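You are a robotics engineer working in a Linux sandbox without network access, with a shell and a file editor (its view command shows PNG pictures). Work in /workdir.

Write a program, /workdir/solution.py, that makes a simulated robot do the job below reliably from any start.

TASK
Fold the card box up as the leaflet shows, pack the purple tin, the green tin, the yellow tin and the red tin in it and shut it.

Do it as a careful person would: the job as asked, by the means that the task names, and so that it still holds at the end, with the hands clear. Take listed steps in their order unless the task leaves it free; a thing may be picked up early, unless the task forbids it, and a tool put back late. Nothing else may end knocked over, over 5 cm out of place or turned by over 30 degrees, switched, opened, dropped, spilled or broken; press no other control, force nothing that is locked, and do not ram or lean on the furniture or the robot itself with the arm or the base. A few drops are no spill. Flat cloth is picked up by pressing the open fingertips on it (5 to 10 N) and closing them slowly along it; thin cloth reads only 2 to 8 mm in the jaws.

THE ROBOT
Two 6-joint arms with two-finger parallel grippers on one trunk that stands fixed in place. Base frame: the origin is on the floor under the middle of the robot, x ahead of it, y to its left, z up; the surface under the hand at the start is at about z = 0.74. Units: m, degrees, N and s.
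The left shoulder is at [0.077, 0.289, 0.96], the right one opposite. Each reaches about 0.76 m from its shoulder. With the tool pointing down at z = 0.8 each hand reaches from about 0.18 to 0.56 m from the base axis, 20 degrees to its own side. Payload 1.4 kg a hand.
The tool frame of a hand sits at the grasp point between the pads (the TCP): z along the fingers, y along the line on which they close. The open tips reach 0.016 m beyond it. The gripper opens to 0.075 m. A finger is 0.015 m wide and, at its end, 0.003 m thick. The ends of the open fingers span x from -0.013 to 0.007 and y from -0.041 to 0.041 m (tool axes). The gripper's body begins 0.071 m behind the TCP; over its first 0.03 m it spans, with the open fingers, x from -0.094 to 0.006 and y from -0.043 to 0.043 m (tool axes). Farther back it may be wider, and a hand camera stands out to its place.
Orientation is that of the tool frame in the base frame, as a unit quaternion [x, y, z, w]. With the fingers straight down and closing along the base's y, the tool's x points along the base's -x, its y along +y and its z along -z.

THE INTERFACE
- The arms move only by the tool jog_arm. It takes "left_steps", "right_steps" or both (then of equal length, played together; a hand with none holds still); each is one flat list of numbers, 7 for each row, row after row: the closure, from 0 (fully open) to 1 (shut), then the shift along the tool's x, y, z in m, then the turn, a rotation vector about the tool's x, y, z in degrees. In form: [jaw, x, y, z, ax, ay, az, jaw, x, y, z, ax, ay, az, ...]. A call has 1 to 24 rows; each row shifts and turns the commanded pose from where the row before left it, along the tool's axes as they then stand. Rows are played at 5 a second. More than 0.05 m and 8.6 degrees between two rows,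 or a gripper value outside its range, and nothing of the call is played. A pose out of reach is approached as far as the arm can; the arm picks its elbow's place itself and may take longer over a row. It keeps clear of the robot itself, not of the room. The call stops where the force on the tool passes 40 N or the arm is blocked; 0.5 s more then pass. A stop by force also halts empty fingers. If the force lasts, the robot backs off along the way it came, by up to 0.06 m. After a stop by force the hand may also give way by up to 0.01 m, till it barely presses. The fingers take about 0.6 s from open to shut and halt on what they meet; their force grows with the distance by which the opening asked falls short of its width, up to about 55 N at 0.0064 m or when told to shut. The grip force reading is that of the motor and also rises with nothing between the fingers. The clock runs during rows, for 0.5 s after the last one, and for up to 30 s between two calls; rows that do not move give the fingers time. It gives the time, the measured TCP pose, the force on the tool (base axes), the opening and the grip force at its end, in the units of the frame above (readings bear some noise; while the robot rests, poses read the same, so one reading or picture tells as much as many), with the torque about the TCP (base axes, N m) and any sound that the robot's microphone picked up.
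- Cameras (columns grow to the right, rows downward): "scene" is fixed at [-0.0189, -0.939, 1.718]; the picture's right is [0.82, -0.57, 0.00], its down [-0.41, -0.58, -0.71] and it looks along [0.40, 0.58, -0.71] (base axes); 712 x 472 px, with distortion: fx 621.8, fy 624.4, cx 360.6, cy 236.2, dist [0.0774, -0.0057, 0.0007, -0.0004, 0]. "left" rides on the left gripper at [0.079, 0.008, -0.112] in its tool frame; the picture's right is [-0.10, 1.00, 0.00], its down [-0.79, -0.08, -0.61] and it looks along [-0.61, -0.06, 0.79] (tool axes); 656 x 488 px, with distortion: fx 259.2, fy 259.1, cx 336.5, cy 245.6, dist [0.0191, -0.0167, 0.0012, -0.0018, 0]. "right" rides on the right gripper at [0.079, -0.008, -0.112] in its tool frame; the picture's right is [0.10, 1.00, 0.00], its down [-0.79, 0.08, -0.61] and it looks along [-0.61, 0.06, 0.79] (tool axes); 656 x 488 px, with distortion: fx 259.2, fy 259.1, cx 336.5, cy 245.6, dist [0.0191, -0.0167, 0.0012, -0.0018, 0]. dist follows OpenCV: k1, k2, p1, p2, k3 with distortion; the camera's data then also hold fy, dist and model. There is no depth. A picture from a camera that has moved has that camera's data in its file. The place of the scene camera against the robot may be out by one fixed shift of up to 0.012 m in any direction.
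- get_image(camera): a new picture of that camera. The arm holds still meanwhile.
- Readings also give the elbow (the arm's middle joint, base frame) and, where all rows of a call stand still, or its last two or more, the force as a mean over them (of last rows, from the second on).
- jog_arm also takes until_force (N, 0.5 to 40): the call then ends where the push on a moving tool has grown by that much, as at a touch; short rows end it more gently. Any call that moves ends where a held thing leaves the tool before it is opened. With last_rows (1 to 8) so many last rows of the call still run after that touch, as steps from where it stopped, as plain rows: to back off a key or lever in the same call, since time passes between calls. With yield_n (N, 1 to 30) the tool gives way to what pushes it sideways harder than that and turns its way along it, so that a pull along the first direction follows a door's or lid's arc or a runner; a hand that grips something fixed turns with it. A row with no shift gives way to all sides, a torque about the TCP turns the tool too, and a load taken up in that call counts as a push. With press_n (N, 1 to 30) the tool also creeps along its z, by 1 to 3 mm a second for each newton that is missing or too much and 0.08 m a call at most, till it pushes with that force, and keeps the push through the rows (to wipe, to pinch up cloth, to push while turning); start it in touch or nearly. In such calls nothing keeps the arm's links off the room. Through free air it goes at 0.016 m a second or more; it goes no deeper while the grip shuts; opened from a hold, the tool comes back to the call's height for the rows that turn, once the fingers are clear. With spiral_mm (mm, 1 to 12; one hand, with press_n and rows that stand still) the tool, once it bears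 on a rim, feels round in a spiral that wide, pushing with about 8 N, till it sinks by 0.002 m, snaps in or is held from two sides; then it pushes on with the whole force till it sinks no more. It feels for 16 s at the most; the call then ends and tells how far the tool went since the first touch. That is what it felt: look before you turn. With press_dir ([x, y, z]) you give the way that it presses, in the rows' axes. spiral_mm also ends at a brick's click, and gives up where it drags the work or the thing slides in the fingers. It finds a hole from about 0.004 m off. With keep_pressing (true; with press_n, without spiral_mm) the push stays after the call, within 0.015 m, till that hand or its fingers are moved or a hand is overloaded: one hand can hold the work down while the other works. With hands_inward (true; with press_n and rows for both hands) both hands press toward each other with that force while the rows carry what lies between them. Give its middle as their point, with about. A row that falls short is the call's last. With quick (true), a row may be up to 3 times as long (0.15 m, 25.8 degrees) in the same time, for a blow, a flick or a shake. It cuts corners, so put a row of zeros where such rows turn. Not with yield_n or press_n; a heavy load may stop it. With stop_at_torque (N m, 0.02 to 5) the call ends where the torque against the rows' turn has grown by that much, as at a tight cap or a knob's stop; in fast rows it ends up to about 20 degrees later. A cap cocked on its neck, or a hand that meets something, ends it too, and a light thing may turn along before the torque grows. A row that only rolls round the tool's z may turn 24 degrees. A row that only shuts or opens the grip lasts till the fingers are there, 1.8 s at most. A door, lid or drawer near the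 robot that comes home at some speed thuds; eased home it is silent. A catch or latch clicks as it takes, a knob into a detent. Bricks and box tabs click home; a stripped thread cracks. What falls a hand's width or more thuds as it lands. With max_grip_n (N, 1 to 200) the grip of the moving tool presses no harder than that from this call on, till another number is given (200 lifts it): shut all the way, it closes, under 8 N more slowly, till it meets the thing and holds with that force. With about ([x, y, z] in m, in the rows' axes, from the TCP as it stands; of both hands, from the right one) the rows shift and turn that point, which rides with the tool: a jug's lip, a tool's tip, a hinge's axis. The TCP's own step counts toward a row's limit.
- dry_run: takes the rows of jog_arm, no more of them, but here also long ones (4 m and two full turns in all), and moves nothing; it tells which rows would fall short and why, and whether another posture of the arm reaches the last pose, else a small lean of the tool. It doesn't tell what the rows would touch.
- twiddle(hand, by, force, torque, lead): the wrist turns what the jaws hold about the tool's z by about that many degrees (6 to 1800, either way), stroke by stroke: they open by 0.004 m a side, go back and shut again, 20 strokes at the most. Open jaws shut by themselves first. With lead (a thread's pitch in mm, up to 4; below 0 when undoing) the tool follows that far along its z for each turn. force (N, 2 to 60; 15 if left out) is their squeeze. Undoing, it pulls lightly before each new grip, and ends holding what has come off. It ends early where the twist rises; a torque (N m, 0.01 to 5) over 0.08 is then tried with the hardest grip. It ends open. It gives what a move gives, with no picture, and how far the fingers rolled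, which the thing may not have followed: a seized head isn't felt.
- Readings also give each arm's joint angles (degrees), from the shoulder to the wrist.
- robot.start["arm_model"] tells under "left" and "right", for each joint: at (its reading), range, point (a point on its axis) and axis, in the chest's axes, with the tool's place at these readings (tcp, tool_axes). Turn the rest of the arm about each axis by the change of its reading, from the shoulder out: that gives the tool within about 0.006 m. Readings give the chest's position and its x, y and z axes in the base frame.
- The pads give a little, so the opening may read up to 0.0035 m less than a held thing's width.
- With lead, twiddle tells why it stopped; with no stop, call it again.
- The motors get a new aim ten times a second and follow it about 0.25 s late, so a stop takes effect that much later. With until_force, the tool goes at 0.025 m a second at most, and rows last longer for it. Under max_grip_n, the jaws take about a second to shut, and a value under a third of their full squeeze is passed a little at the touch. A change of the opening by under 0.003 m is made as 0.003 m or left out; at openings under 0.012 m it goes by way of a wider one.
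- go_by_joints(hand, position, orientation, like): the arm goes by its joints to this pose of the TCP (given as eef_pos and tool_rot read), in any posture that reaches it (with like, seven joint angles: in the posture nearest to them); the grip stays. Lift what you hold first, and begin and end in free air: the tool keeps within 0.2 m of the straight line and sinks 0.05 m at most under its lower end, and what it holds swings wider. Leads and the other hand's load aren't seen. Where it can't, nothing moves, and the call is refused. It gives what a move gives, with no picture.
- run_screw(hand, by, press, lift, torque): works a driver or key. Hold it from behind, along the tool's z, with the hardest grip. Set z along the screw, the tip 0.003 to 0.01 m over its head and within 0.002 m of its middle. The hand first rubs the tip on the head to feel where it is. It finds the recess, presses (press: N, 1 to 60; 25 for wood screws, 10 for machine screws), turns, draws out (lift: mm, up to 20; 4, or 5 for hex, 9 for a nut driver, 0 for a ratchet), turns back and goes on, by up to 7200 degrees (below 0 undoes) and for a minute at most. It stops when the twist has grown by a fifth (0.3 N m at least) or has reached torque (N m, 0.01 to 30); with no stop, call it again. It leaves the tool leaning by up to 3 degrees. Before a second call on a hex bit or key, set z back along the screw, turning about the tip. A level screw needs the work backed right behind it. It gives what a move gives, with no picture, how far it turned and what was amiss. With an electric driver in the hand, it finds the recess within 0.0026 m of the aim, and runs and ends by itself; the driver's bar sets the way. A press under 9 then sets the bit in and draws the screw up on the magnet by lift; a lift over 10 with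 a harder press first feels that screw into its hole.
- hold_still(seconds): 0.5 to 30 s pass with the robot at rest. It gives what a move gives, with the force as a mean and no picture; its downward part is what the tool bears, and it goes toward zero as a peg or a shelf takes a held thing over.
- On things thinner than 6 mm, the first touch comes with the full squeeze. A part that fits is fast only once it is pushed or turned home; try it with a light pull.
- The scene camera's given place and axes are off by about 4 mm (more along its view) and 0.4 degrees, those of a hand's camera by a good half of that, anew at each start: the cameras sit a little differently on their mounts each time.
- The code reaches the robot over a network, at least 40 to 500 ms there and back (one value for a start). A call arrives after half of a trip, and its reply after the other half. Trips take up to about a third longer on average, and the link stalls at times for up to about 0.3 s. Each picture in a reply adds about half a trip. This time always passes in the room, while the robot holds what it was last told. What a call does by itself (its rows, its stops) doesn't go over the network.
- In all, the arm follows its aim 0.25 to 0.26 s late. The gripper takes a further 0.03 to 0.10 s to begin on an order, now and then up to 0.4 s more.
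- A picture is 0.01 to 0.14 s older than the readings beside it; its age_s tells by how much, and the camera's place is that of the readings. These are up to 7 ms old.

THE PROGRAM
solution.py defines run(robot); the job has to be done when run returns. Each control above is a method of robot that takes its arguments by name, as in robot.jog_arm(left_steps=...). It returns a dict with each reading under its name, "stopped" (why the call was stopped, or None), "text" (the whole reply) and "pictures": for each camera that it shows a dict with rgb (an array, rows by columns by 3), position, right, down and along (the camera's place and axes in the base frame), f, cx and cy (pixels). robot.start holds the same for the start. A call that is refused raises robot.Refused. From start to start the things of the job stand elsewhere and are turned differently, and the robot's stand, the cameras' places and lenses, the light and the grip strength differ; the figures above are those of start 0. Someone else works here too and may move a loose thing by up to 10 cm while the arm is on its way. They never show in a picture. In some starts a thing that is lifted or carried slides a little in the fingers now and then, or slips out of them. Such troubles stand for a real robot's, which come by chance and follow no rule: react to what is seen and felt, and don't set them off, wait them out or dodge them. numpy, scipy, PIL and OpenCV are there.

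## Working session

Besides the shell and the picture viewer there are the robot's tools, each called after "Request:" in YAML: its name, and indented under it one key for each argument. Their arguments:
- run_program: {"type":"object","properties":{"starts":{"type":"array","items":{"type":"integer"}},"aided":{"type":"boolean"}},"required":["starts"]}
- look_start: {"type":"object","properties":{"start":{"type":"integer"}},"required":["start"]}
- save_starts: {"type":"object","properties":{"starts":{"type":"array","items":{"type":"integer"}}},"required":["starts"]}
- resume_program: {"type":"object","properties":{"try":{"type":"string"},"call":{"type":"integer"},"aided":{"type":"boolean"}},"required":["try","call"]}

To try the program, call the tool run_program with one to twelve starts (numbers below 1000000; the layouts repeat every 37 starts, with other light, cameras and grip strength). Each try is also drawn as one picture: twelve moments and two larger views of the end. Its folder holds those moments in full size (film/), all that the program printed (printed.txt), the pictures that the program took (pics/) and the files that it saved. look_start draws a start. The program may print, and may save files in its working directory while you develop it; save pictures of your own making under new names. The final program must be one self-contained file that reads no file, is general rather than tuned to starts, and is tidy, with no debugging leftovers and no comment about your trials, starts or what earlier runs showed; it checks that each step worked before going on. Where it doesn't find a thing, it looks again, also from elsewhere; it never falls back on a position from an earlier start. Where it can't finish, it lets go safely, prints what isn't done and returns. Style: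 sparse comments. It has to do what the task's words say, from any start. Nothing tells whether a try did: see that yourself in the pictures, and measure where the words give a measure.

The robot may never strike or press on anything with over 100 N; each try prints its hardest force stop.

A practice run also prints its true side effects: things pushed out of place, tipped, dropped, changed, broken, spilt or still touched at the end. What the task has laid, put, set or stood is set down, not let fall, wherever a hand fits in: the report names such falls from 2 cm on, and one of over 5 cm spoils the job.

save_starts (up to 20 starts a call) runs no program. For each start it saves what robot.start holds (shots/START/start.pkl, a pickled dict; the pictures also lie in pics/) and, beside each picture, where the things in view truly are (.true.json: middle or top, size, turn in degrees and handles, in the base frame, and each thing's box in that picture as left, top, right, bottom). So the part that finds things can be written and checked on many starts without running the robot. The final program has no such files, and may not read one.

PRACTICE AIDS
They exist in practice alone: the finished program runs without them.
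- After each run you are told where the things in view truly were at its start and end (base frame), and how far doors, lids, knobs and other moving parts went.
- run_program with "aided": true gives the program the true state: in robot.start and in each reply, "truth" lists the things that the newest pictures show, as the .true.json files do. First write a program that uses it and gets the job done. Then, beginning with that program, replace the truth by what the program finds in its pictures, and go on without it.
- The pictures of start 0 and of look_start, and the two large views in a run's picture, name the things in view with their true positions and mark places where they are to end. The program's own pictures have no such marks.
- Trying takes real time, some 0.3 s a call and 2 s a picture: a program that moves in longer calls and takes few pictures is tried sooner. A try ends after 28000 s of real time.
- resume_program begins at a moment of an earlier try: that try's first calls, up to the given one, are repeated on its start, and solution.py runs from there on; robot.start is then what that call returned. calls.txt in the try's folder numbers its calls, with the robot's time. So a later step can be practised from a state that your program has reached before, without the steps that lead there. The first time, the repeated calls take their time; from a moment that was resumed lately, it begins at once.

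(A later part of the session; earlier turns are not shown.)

View /workdir/tmp/m.png

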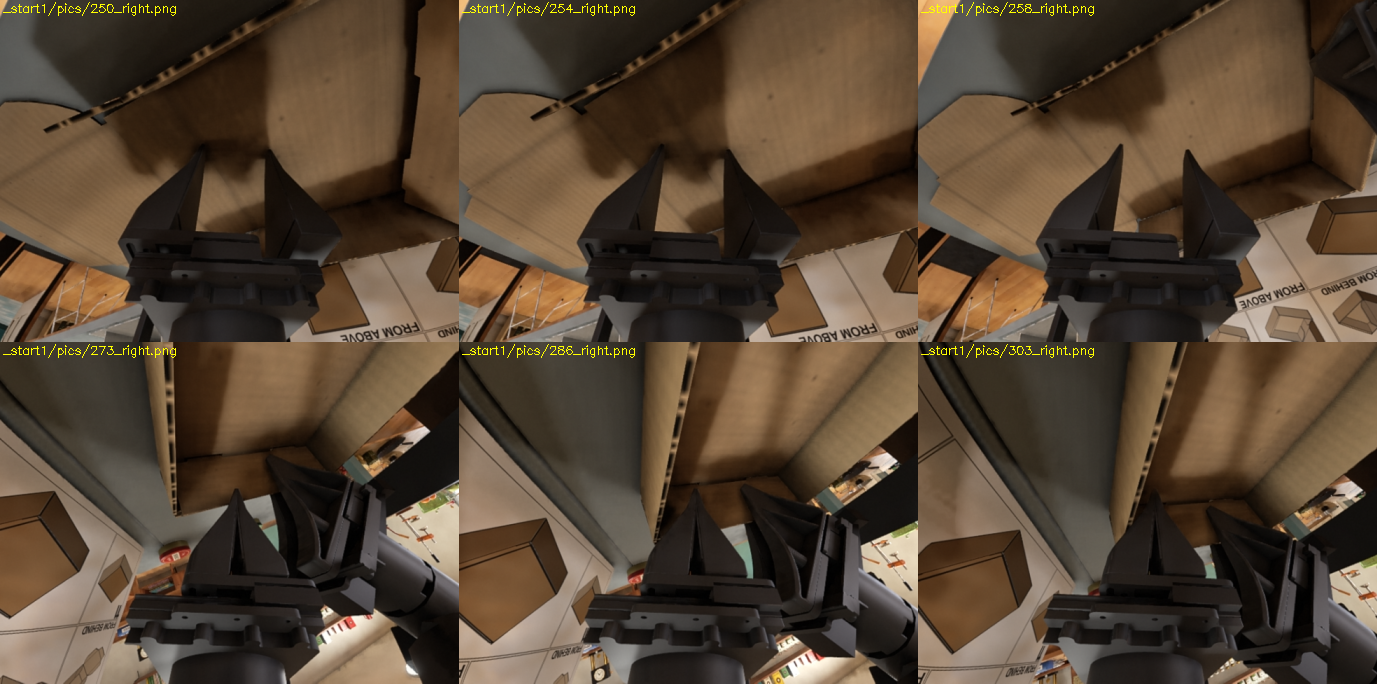

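```bash
cd /workdir && ls -la . src tools tmp | head -120
```

```text
.:
total 108
drwxr-xr-x 10 agent agent  4096 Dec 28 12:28 .
drwxr-xr-x 22 root  root   4096 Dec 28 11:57 ..
drwxr-xr-x  2 agent agent  4096 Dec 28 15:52 __pycache__
drwxr-xr-x  2 agent agent  4096 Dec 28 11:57 pics
drwxr-xr-x 50 agent agent  4096 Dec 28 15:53 runs
drwxr-xr-x 39 agent agent  4096 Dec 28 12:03 shots
-rw-r--r--  1 agent agent 54030 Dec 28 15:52 solution.py
drwxr-xr-x  3 agent agent  4096 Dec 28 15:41 src
drwxr-xr-x  3 agent agent  4096 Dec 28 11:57 start0
drwxr-xr-x  3 agent agent  4096 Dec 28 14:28 tmp
drwxr-xr-x  2 agent agent  4096 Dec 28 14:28 tools

src:
total 72
drwxr-xr-x  3 agent agent  4096 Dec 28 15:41 .
drwxr-xr-x 10 agent agent  4096 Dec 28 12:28 ..
-rw-r--r--  1 agent agent  6085 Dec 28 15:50 a_kin.py
-rw-r--r--  1 agent agent  3665 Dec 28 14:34 b_box.py
-rw-r--r--  1 agent agent  4088 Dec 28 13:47 c_see.py
-rw-r--r--  1 agent agent 15365 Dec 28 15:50 d_rig.py
-rw-r--r--  1 agent agent 19168 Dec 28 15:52 e_acts.py
drwxr-xr-x  2 agent agent  4096 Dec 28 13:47 old
-rw-r--r--  1 agent agent  5427 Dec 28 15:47 x_exp.py

tmp:
total 2496
drwxr-xr-x  3 agent agent    4096 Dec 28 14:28 .
drwxr-xr-x 10 agent agent    4096 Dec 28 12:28 ..
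-rw-r--r--  1 agent agent 1094559 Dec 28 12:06 a.png
-rw-r--r--  1 agent agent    1129 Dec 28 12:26 a1.py
-rw-r--r--  1 agent agent    2010 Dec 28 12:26 a2.py
-rw-r--r--  1 agent agent    1037 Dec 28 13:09 a3.py
-rw-r--r--  1 agent agent    2306 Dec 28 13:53 a4.py
-rw-r--r--  1 agent agent    1473 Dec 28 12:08 e1.py
-rw-r--r--  1 agent agent     466 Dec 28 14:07 e10.py
-rw-r--r--  1 agent agent    1404 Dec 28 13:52 e11.py
-rw-r--r--  1 agent agent    1201 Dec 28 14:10 e12.py
-rw-r--r--  1 agent agent    1388 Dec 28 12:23 e2.py
-rw-r--r--  1 agent agent    1005 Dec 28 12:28 e3.py
-rw-r--r--  1 agent agent    1014 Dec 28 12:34 e4.py
-rw-r--r--  1 agent agent    1497 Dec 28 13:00 e5.py
-rw-r--r--  1 agent agent    1316 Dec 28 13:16 e6.py
-rw-r--r--  1 agent agent    1182 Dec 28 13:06 e7.py
-rw-r--r--  1 agent agent    1539 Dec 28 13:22 e8.py
-rw-r--r--  1 agent agent     680 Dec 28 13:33 e9.py
-rw-r--r--  1 agent agent  151717 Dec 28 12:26 fits.pkl
-rw-r--r--  1 agent agent 1206288 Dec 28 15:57 m.png
drwxr-xr-x  2 agent agent    4096 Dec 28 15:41 mock
-rw-r--r--  1 agent agent     232 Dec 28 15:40 r.py
-rw-r--r--  1 agent agent    2105 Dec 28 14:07 stroke.py
-rw-r--r--  1 agent agent     748 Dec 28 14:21 top.py
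-rw-r--r--  1 agent agent     860 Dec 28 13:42 v1.py

tools:
total 24
drwxr-xr-x  2 agent agent 4096 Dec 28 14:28 .
drwxr-xr-x 10 agent agent 4096 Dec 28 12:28 ..
-rw-r--r--  1 agent agent 1421 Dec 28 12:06 dev.py
-rwxr-xr-x  1 agent agent  111 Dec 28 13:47 mk.sh
-rw-r--r--  1 agent agent 1843 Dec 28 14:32 mock.py
-rw-r--r--  1 agent agent  817 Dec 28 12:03 montage.py
```

```bash
cd /workdir && cat src/a_kin.py src/b_box.py
```

```text
"""Folds the card box, packs the four tins and shuts the lid. Lengths are in mm, angles in degrees."""
import re
from collections import namedtuple

import cv2
import numpy as np
from scipy.optimize import least_squares
from scipy.sparse.csgraph import dijkstra
from scipy.spatial.distance import cdist
from scipy.spatial.transform import Rotation

HANDS = ('left', 'right')
OTHER = {'left': 'right', 'right': 'left'}
SIDE = {'left': 1, 'right': -1}
TABLE = 740.0


class Trouble(Exception):
    pass


# Poses are 4 x 4 matrices; most of these functions also take stacks of them.

def sin(a):
    return np.sin(np.radians(a))


def cos(a):
    return np.cos(np.radians(a))


def atan(y, x):
    return np.degrees(np.arctan2(y, x))


def shift(x=0.0, y=0.0, z=0.0):
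    p = np.stack(np.broadcast_arrays(x, y, z), -1)
    T = np.tile(np.eye(4), p.shape[:-1] + (1, 1))
    T[..., :3, 3] = p
    return T


def turn(i, j, angle):
    T = np.tile(np.eye(4), np.shape(angle) + (1, 1))
    T[..., i, i] = T[..., j, j] = cos(angle)
    T[..., j, i], T[..., i, j] = sin(angle), -sin(angle)
    return T


def rx(angle):
    return turn(1, 2, angle)


def ry(angle):
    return turn(2, 0, angle)


def rz(angle):
    return turn(0, 1, angle)


inv, norm = np.linalg.inv, np.linalg.norm


def frame(R, p):
    T = shift(*p)
    T[:3, :3] = R
    return T


def twist(v):
    return frame(Rotation.from_rotvec(v[3:], degrees=True).as_matrix(), v[:3])


def untwist(T):
    return np.r_[T[:3, 3], Rotation.from_matrix(T[:3, :3]).as_rotvec(degrees=True)]


def apply(T, points):
    points = np.asarray(points, float)
    out = np.atleast_2d(points) @ np.swapaxes(T[..., :3, :3], -1, -2) + T[..., None, :3, 3]
    return out[..., 0, :] if points.ndim == 1 else out


def flatten(T):
    return shift(T[0, 3], T[1, 3], TABLE) @ rz(atan(T[1, 0], T[0, 0]))


def grid(*axes):
    """All combinations of the values, one column for each axis."""
    return [a.reshape(-1, 1) for a in np.meshgrid(*axes, indexing='ij')]


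DOWN = ry(180)


def ori(roll=0, tilt=0, toward=0):
    """Fingers down, rolled about the vertical, then the tips leaned by tilt toward a heading."""
    return rz(toward) @ ry(-tilt) @ rz(roll - toward) @ DOWN


# The arms. Joint angles are in the right arm's sense for both.

UPPER, FORE, FORE_BEND, WRIST = 264.0, np.hypot(245, 60), atan(60, 245), 74.0
TOOL = ry(90) @ shift(43.9, 0, 166.3)
LOWEST = np.array([-148, -88, 2, -88, -88, -118])
HIGHEST = np.array([148, 118, 175, 88, 88, 118])
STIFFNESS = np.array([5760.0, 6110, 4890, 244, 244, 192])
STICTION = np.array([0.08, 0.2, 0.1, 0.4, 0.42, 0.5])
FLEX = np.array([0.25, 0.38, 0.38, 0.18, 0.18, 0.05])
GAPE = 75.0
TIP = np.array([0, 0, 16.0])


def shoulder(hand):
    return shift(60, 300 * SIDE[hand], 960)


def chain(hand, q):
    """The frame of each joint, and the tool's."""
    q = np.moveaxis(q, -1, 0)
    frames = [shoulder(hand) @ rz(q[0])]
    for link in (shift(20) @ ry(q[1]), shift(z=UPPER) @ ry(q[2]), shift(-60, 0, 245) @ ry(q[3] - 90),
                 shift(WRIST) @ rz(-q[4]), rx(q[5]), TOOL):
        frames.append(frames[-1] @ link)
    return frames


def fk(hand, q):
    return chain(hand, q)[-1]


def ik(hand, T):
    """Joint angles for a tool pose, and how far the wrist is within full stretch."""
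    hub = inv(shoulder(hand)) @ T @ inv(TOOL)
    x, y, z = np.moveaxis(hub[..., :3, 3], -1, 0)
    yaw = atan(y, x)
    M = rz(-yaw) @ hub
    pitch = (atan(-M[..., 2, 0], M[..., 0, 0]) + 90) % 360 - 90
    swing = -np.degrees(np.arcsin(np.clip(M[..., 1, 0], -1, 1)))
    M = rz(swing) @ ry(-pitch) @ M
    r, z = np.hypot(x, y) - 20 - WRIST * cos(pitch), z + WRIST * sin(pitch)
    bend = np.degrees(np.arccos(np.clip((r * r + z * z - UPPER ** 2 - FORE ** 2) / (2 * UPPER * FORE), -1, 1)))
    lift, elbow = atan(r, z) - atan(FORE * sin(bend), UPPER + FORE * cos(bend)), bend + FORE_BEND
    q = np.stack([yaw, lift, elbow, pitch + 90 - lift - elbow, swing, atan(M[..., 2, 1], M[..., 1, 1])], -1)
    return q, UPPER + FORE - np.hypot(r, z)


def compliance(hand, q, point):
    """How far each joint yields for each newton along x, y and z at a point of the tool."""
    frames = chain(hand, q)
    place = (frames[-1] @ shift(*np.moveaxis(point, -1, 0)))[..., :3, 3]
    levers = [sign * np.cross(F[..., :3, axis], place - F[..., :3, 3])
              for F, axis, sign in zip(frames, (2, 1, 1, 1, 2, 0), (1, 1, 1, 1, -1, 1))]
    return np.stack(levers, -2) / STIFFNESS[:, None]


def tool_pose(reply, hand):
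    return frame(Rotation.from_quat(reply[hand + '_tool_rot']).as_matrix(), np.multiply(reply[hand + '_eef_pos'], 1000))


def camera_pose(picture):
    u, _, v = np.linalg.svd(np.array([picture['right'], picture['down'], picture['along']], float).T)
    return frame(u @ v, np.multiply(picture['position'], 1000))


# A hand as balls: x, y, z, radius, and with which finger (-1, 0, 1) the ball moves.
FINGER = [(14, 1.8, (5, -1, -6)), (8, 2.5, (4.5, -4, -12)), (0, 3.2, (4, -7, -18)), (-9, 4.5, (2.5, -12, -26)),
          (-20, 6, (1, -12, -24, -36)), (-33, 8.5, (-1.5, -18, -34, -50)), (-52, 12, (-5, -28, -51, -74))]
BALLS = np.array([(x, s * r, z, r, s) for z, r, xs in FINGER for x in xs for s in (-1, 1)]
                 + [(x, y, -72, 14, 0) for x in (-7, -44, -81) for y in (-30, 0, 30)]
                 + [(-44, 0, z, 31, 0) for z in (-105, -135, -166)] + [(79, 0, -125, 22, 0), (35, 0, -115, 18, 0)])
RADII = np.r_[BALLS[:, 3], [42] * 3, [40] * 7]
FROM_TIP = np.r_[norm(BALLS[:, [0, 2]] - TIP[[0, 2]], axis=1), [200] * 10]
BULKY = RADII > 8
ON_FINGER = np.r_[BALLS[:, 4] != 0, [False] * 10]


def balls(hand, q, width):
    frames = chain(hand, q)
    tool = frames[-1]
    spread = (np.asarray(width)[..., None] / 2 * BALLS[:, 4])[..., None] * tool[..., None, :3, 1]
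    wrist = apply(frames[3], [(WRIST, 0, 50), (35, 0, 50), (0, 0, 0)])
    fore = apply(frames[2], [(-60, 0, z) for z in (200, 150, 100, 50)] + [(0, 0, 0)])
    upper = apply(frames[1], [(0, 0, 200), (0, 0, 130)])
    return np.concatenate([apply(tool, BALLS[:, :3]) + spread, wrist, fore, upper], -2)


# The blank lying flat: origin under the middle of the base, y toward the front wall, card from z = 0 to 3.

Panel = namedtuple('Panel', 'parent hinge heading outline')
CARD, WALL, TIN_RADIUS, TIN_HEIGHT = 3.0, 86.5, 27.5, 20.0


def mirrored(half):
    return half + [(-x, y) for x, y in reversed(half)]


def blank():
    panels = {
        'base': Panel(None, (0, 0), 0, mirrored([(86.5, -86.5), (86.5, 86.5)])),
        'front': Panel('base', (0, 86.5), 90, mirrored([(88, 86.5), (88, 137.5)])),
        'top': Panel('front', (0, 137.5), 90, mirrored([(83, 137.5), (83, 144.4)])),
        'inner': Panel('top', (0, 144.4), 90, mirrored([(82, 144.4), (80.5, 194.5)])),
        'back': Panel('base', (0, -86.5), -90, mirrored([(88, -137.7), (88, -86.5)])),
        'lid': Panel('back', (0, -137.7), -90, mirrored([(81.7, -301), (81.7, -137.7)])),
        'tuck': Panel('lid', (0, -301), -90, mirrored([(65, -344.5), (76, -301)]))}
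    ear = [(89.5, 83.2), (135.7, 83.2), (135.7, 124), (125.5, 143.4), (89.5, 143.4)]
    wing = [(81.7, -294.5), (124.3, -279.5), (124.3, -191), (120, -183), (113, -170), (104, -159), (93, -149), (81.7, -144)]
    for s, end in ((-1, 'near '), (1, 'far ')):
        heading = 90 - 90 * s
        for name, parent, hinge, out, outline in (
                ('side', 'base', (86.5, 0), heading, [(86.5, -83.5), (137.7, -83.5), (137.7, 83.5), (86.5, 83.5)]),
                ('front ear', end + 'side', (112.6, 83.2), 90, ear),
                ('back ear', end + 'side', (112.6, -83.2), -90, [(x, -y) for x, y in reversed(ear)]),
                ('wing', 'lid', (81.7, -235), heading, wing)):
            panels[end + name] = Panel(parent, (s * hinge[0], hinge[1]), out, [(s * x, y) for x, y in outline[::s]])
    return panels


PANELS = blank()
CREASES = {name: shift(*p.hinge, CARD / 2) @ rz(p.heading) for name, p in PANELS.items()}
LENGTHS = {name: apply(inv(CREASES[name]), np.c_[p.outline, np.zeros(len(p.outline))])[:, 0].max() for name, p in PANELS.items()}
Solid = namedtuple('Solid', 'pose half rounding')


class Box:
    def __init__(self, pose, angles=None):
        self.pose = pose
        self.angles = {name: 0.0 for name in PANELS} | (angles or {})

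    def but(self, angles):
        return Box(self.pose, self.angles | angles)

    def panel(self, name):
        """Takes a panel's points from the flat blank to where they are now."""
        if name is None:
            return self.pose
        return self.crease(name) @ ry(-np.asarray(self.angles[name])) @ inv(CREASES[name])

    def crease(self, name):
        """On the crease: x outward in the plane of the panel it hangs on, z to the side that it folds to."""
        return self.panel(PANELS[name].parent) @ CREASES[name]

    def solids(self):
        out = {}
        for name, panel in PANELS.items():
            low, high = np.min(panel.outline, 0), np.max(panel.outline, 0)
            out[name] = Solid(self.panel(name) @ shift(*(low + high) / 2, CARD / 2), np.r_[high - low, CARD] / 2, 0)
        return out


def distance(solid, points):
    d = np.abs(apply(inv(solid.pose), points)) - solid.half
    across = np.hypot(np.maximum(d[..., 0], 0), np.maximum(d[..., 1], 0)) - solid.rounding
    return np.hypot(np.maximum(across, 0), np.maximum(d[..., 2], 0)) + np.minimum(np.maximum(across, d[..., 2]), 0)


def tin_solid(place):
    return Solid(shift(*place[:2], place[2] + TIN_HEIGHT / 2), np.array([0, 0, TIN_HEIGHT / 2]), TIN_RADIUS)


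BOARD = Solid(shift(0, 0, 858), np.array([165, 480, 40]), 0)
FIXTURES = {'table': Solid(shift(400, 0, TABLE - 100), np.array([2000, 2000, 100]), 0), 'board': BOARD._replace(half=BOARD.half - [20, 0, 0])}
```

```bash
cd /workdir && cat src/d_rig.py
```

```text
# Spread of what is calibrated: joint offsets, the camera's mount, the arm's foot.
CAL_SPREAD = np.r_[[3.5] * 6, [1.5] * 3, [0.23] * 3, [4] * 3, [0.57] * 3]
Step = namedtuple('Step', 'pose width force point', defaults=(None, np.zeros(3), TIP))


class Arm:
    """One arm's readings, and the model that turns them into true poses."""

    def __init__(self, hand, reply):
        self.hand, self.cal = hand, np.zeros(18)
        self.sag, self.way = np.zeros(6), np.zeros(6)
        self.read(reply)
        self.resync()
        self.gape = GAPE
        self.mount = inv(self.command) @ camera_pose(reply['pictures'][hand])

    def read(self, reply):
        self.q = ik(self.hand, tool_pose(reply, self.hand))[0]
        self.force = -np.array(reply.get(self.hand + '_mean force', reply[self.hand + '_wrist_force']))
        self.width = reply[self.hand + '_grip_width'] * 1000
        self.squeeze = reply[self.hand + '_gripper_force']

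    def resync(self):
        self.command, self.aim = fk(self.hand, self.q), self.q - self.sag

    def foot(self, cal):
        return shoulder(self.hand) @ twist(cal[12:]) @ inv(shoulder(self.hand))

    def true(self, q, cal=None):
        cal = self.cal if cal is None else cal
        return self.foot(cal) @ fk(self.hand, q + cal[:6])

    def camera(self, q, cal=None):
        cal = self.cal if cal is None else cal
        return self.true(q, cal) @ self.mount @ twist(cal[6:12])

    def solve(self, T):
        q, slack = ik(self.hand, inv(self.foot(self.cal)) @ T)
        return q - self.cal[:6], slack

    def balls(self, q, width):
        return apply(self.foot(self.cal), balls(self.hand, q + self.cal[:6], width))

    @property
    def strain(self):
        return ik(self.hand, self.command)[0] - self.sag - self.q

    @property
    def links(self):
        """Joint angles with the flex that lies beyond the encoders."""
        return self.q - FLEX * (self.strain - np.clip(self.strain, -STICTION, STICTION))

    @property
    def pose(self):
        return self.true(self.links)

    @property
    def goal(self):
        return self.true(self.aim)

    def felt(self, point=TIP):
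        """Force that the hand exerts at a point of the tool, from how far the joints lag."""
        weight = 1 / (STICTION + 0.1)
        return np.linalg.lstsq(compliance(self.hand, self.q, point) * weight[:, None], self.strain * weight, rcond=None)[0]

    def loaded(self, q, force, point):
        """The joint command under which the arm stands at q and exerts the force."""
        return q + self.sag + (1 + FLEX) * (compliance(self.hand, q, point) @ np.asarray(force, float)[..., None])[..., 0]

    def rows(self, step):
        q = self.solve(step.pose)[0]
        self.way = np.clip(self.way + (q - self.aim) / (0.5 * STICTION), -1, 1)
        self.aim, self.gape = q, self.gape if step.width is None else float(np.clip(step.width, 0, GAPE))
        target = fk(self.hand, self.loaded(q, step.force, step.point) + 0.7 * self.way * STICTION)
        change = untwist(inv(self.command) @ target)
        rows = []
        for left in range(1 + int(max(norm(change[:3]) / 45, norm(change[3:]) / 8.4)), 0, -1):
            change = untwist(inv(self.command) @ target) / left
            self.command = self.command @ twist(change)
            rows.append([1 - self.gape / GAPE, *change[:3] / 1000, *change[3:]])
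        return rows


def between(A, B, pace=25.0, point=TIP):
    """Poses that take a point of the tool along a straight line from A to B."""
    change = untwist(inv(A @ shift(*point)) @ B @ shift(*point))
    count = 1 + int(max(norm(change[:3]) / pace, norm(change[3:]) / 7))
    return [A @ shift(*point) @ twist(change * (i + 1) / count) @ shift(*-point) for i in range(count)]


def reach(q):
    return np.minimum(np.minimum(q - LOWEST, HIGHEST - q).min(-1) / 8, (q[..., 2] - FORE_BEND - 12) / 10)


def off_trunk(hand, q, width):
    return (distance(BOARD, balls(hand, q, width)) - RADII - 7).min(-1) / 12


def apart(ours, theirs):
    radii = [np.resize(RADII[BULKY], bulk.shape[2]) for bulk in (ours, theirs)]
    reach = radii[0][:, None] + radii[1] + 6
    return np.array([[min((cdist(a[k], b[k]) - reach).min() for k in (0, 1)) for b in theirs] for a in ours]) / 20


def rows_of(conditions, rows, count):
    return {key: value[rows] if np.ndim(value) > 1 and len(value) == count else value for key, value in conditions.items()}


def merit(score, cost):
    return np.minimum(score, 1) + 0.2 * score - cost - 10 * (score < 0.1)


def shortlist(score, cost, count):
    order = np.argsort(-merit(score, np.ravel(cost)))
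    return order[score[order] > 0.05][:count]


class Rig:
    """Both arms, what stands around them, and moves that keep clear of it."""

    def __init__(self, robot):
        self.robot = robot
        self.arms = {hand: Arm(hand, robot.start) for hand in HANDS}
        self.box, self.tins, self.fixtures = None, {}, dict(FIXTURES)
        self.views, self.heard, self.busy, self.laden = [], '', set(), set()
        self.calls = 0

    def call(self, name, **args):
        self.calls += 1
        reply = getattr(self.robot, name)(**args)
        if 'left_eef_pos' in reply:
            for arm in self.arms.values():
                arm.read(reply)
        self.heard += ''.join(line for line in reply.get('text', '').splitlines() if line.startswith('heard'))
        return reply

    def picture(self, camera):
        reply = self.call('get_image', camera=camera)
        self.note(reply)
        return reply['pictures'][camera]

    def play(self, hand, steps, **options):
        """Tells whether all steps were played. Card that slides out of the jaws stops a call, too, but does no harm."""
        arm = self.arms[hand]
        rows = [(i, row) for i, step in enumerate(steps) for row in arm.rows(step)]
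        for first in range(0, len(rows), 24):
            reply = self.call('jog_arm', **{hand + '_steps': [x for _, row in rows[first:first + 24] for x in row]}, **options)
            self.text = reply['text']
            if reply['stopped'] or 'out of reach' in reply['text']:
                print('STOP', hand, reply['stopped'] or [l for l in self.text.split('\n') if 'out of reach' in l][0])
                arm.resync()
                slid = re.search(r'row (\d+).*left the tool', reply['stopped'] or '')
                if slid and hand not in self.laden:
                    return self.play(hand, steps[rows[min(first + int(slid[1]), len(rows)) - 1][0]:], **options)
                return False
        return True

    def move(self, hand, pose, width=None, force=np.zeros(3), point=TIP, pace=25.0, rest=1, **options):
        poses = between(self.arms[hand].goal, pose, pace, point)
        return self.play(hand, [Step(T, width, force, point) for T in poses + [pose] * rest], **options)

    def rate(self, hand, poses, width, force=None, point=TIP, box=None, touch=()):
        """For each row of poses: 1 or more if all are in easy reach and well clear, below 0 if not possible."""
        arm = self.arms[hand]
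        q, slack = arm.solve(poses)
        pushed = q if force is None else arm.loaded(q, force, point)
        score = np.minimum(np.minimum(reach(q), reach(pushed)), np.minimum(slack / 10, 1.5)).min(-1)
        live = score > 0
        if live.any():
            width = np.broadcast_to(width, slack.shape)[live]
            clear = self.clearance(arm.balls(q[live], width), box or self.box, touch)
            score[live] = np.minimum(score[live], np.minimum(clear, off_trunk(hand, pushed[live], width)).min(-1))
        return score

    def clearance(self, centres, box, touch):
        need = np.minimum(0.2 * FROM_TIP, 20)
        solids = self.fixtures | {name: tin_solid(place) for name, place in self.tins.items()} | box.solids()
        score = np.full(centres.shape[:-2], 1.5)
        for name, solid in solids.items():
            gap = distance(solid, centres) - RADII
            if name in touch:
                gap = np.where(ON_FINGER, np.inf, gap / need)
            elif name == 'table':
                gap = np.where(FROM_TIP > 15, gap / need, np.inf)
            else:
                gap = gap / (need + 4)
            score = np.minimum(score, gap.min(-1))
        return score

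    def bulk(self, hand, poses, width, force=None, point=TIP, **_):
        """For each row of poses, the arm's larger balls where they truly are and where the robot is told to put them."""
        arm = self.arms[hand]
        q = arm.solve(poses)[0]
        told = balls(hand, q if force is None else arm.loaded(q, force, point), width)
        return np.stack([arm.balls(q, width), told], 1)[..., BULKY, :].reshape(len(poses), 2, -1, 3)

    def room(self, hand, bulk):
        other = self.arms[OTHER[hand]]
        told = balls(other.hand, ik(other.hand, other.command)[0], other.width)
        return apart(bulk, np.array([[other.balls(other.links, other.width), told]])[..., BULKY, :])[:, 0]

    def choose(self, hand, poses, width, cost, what, **conditions):
        """The best row of poses; the other hand makes way unless it is busy."""
        score = self.rate(hand, poses, width, **conditions)
        short = shortlist(score, cost, 150)
        if len(short):
            room = self.room(hand, self.bulk(hand, poses[short], **rows_of(dict(conditions, width=width), short, len(poses))))
            score = np.minimum(score[short], room if OTHER[hand] in self.busy else np.maximum(room, 1))
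            best = np.argmax(merit(score, np.ravel(cost)[short]))
            print('  plan', what, hand, 'score %.2f of %.2f' % (score[best], score.max()))
            if score[best] > 0.05:
                if room[best] < 1 and OTHER[hand] not in self.busy:
                    self.park(OTHER[hand])
                return short[best]
        raise Trouble(f'found no way for the {hand} hand to {what}')

    def go(self, hand, pose, width=None):
        """Goes through free air; the other hand makes way if it has to."""
        other, way = OTHER[hand], self.route(hand, pose, width)
        if other not in self.busy and (way is None or self.room(hand, self.bulk(hand, pose[None, None], GAPE))[0] < 0.5):
            self.park(other)
            way = self.route(hand, pose, width)
        self.travel(hand, way, width)

    def park(self, hand):
        self.travel(hand, self.route(hand, shift(280, 330 * SIDE[hand], 960) @ DOWN))

    def travel(self, hand, way, width=None):
        arm = self.arms[hand]
        if way is None:
            raise Trouble(f'found no way for the {hand} hand to move')
        if not self.play(hand, [Step(T, width) for T in way + way[-1:] * 2]):
            raise Trouble(f'the {hand} arm was stopped on its way')
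        arm.sag += 0.5 * np.clip(arm.aim - arm.q, -2, 2)

    def route(self, hand, pose, width=None):
        """The shortest clear way through raised, withdrawn and random poses, or None."""
        arm = self.arms[hand]
        width = max(arm.gape if width is None else width, arm.width)
        ends = np.array([arm.goal, pose])
        q = arm.solve(ends)[0]
        along_way, turned, x, y, z = np.random.default_rng(0).random((5, 70, 1))
        spots = arm.true(q[0] + (q[1] - q[0]) * np.clip(2 * turned[:, 0, None] - 0.5, 0, 1))
        spots[:, :3, 3] = ends[0, :3, 3] + (ends[1] - ends[0])[:3, 3] * along_way + np.c_[200 * x - 110, (260 * y - 40) * SIDE[hand], 170 * z]
        near = [shift(z=d) @ ends for d in (30, 70, 130)] + [ends @ shift(z=-d) for d in (30, 70)]
        nodes = np.vstack([q, arm.solve(np.concatenate(near + [spots]))[0]])

        def margins(q):
            true = arm.balls(q, width)
            room = self.room(hand, np.stack([true, balls(hand, q, width)], 1)[..., BULKY, :])
            return np.min([reach(q), self.clearance(true, self.box, ()), off_trunk(hand, q, width), room - 0.2], 0)

        def span(a, b):
            return norm((a - b) * [7, 7, 6, 3, 3, 2], axis=-1)

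        scores = margins(nodes)
        wanted = np.minimum(scores[:2], 0.8) - 0.1
        nodes = nodes[(scores > 0.5) | (np.arange(len(nodes)) < 2) | ((np.arange(len(nodes)) < 12) & (scores > wanted.min()))]
        cost, worst = span(nodes[:, None], nodes) + 40, {}
        for _ in range(80):
            before = dijkstra(cost, indices=1, return_predecessors=True)[1]
            path = [0]
            while path[-1] != 1:
                path.append(before[path[-1]])
            legs = [tuple(sorted(leg)) for leg in zip(path, path[1:])]
            if all(leg in worst for leg in legs):
                break
            for a, b in set(legs) - set(worst):
                q = np.linspace(nodes[a], nodes[b], 3 + int(span(nodes[a], nodes[b]) / 18))
                need = np.minimum(0.8, (wanted + span(q[:, None], nodes[:2]) / 150).min(1))
                lack = np.maximum(need - margins(q), 0)
                worst[a, b] = lack.max()
                cost[a, b] = cost[b, a] = cost[a, b] + 3000 * lack.max() ** 2 + 100 * lack.sum()
        lack = max(worst.get(leg, 9) for leg in legs)
        if lack > 0.2: print('  route', hand, 'lack %.2f' % lack, wanted.round(2))
        if lack > 0.6:
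            return None
        way = []
        for a, b in zip(nodes[path], nodes[path[1:]]):
            way += list(arm.true(np.linspace(a, b, 1 + len(between(arm.true(a), arm.true(b), 35)))[1:]))
        return way

    def land(self, hand, pose, point=TIP):
        """Lowers the hand till it touches; tells how much higher than in the pose that was."""
        arm = self.arms[hand]
        self.move(hand, shift(z=7) @ pose, pace=10, rest=2)
        free = arm.force[2]
        for height in (3.5, 1.5, -0.5, -2.5, -5, -8, -12, -17):
            self.move(hand, shift(z=height) @ pose, rest=2)
            if arm.force[2] < free - 3.5:
                rise = apply(arm.pose, point)[2] - apply(pose, point)[2]
                print('  land', hand, height, 'F %.1f -> %.1f rise %.1f' % (free, arm.force[2], rise), (apply(arm.pose, point) - apply(pose, point))[:2].round(1))
                return rise
        raise Trouble(f'the {hand} hand felt nothing under it')

    def survey(self, hand):
        arm, pic = self.arms[hand], self.picture(hand)
        fit = fit_flat(pic, inv(arm.camera(arm.q)) @ self.box.pose)
        if fit and fit[1] > 60:
            self.views.append((hand, arm.q.copy(), fit[0], fit[3]))
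            self.adjust()
        return fit

    def adjust(self):
        weights = [np.linalg.cholesky(inv(v[3] + np.diag([1.0] * 3 + [0.17 ** 2] * 3))).T for v in self.views]

        def residual(z):
            cal = dict(zip(HANDS, z[:36].reshape(2, 18)))
            out = [z[:36] / np.tile(CAL_SPREAD, 2)]
            for (hand, q, V, _), W in zip(self.views, weights):
                out.append(W @ untwist(inv(self.arms[hand].camera(q, cal[hand])) @ shift(z[36], z[37], TABLE) @ rz(z[38]) @ inv(V)))
            return np.concatenate(out)

        B = self.box.pose
        guess = np.concatenate([self.arms[h].cal for h in HANDS] + [[B[0, 3], B[1, 3], atan(B[1, 0], B[0, 0])]])
        z = least_squares(residual, guess, loss='soft_l1', f_scale=2.0, x_scale=np.r_[CAL_SPREAD, CAL_SPREAD, 5, 5, 1], max_nfev=8).x
        for hand, cal in zip(HANDS, z[:36].reshape(2, 18)):
            self.arms[hand].cal = cal
        self.box.pose = shift(z[36], z[37], TABLE) @ rz(z[38])
```

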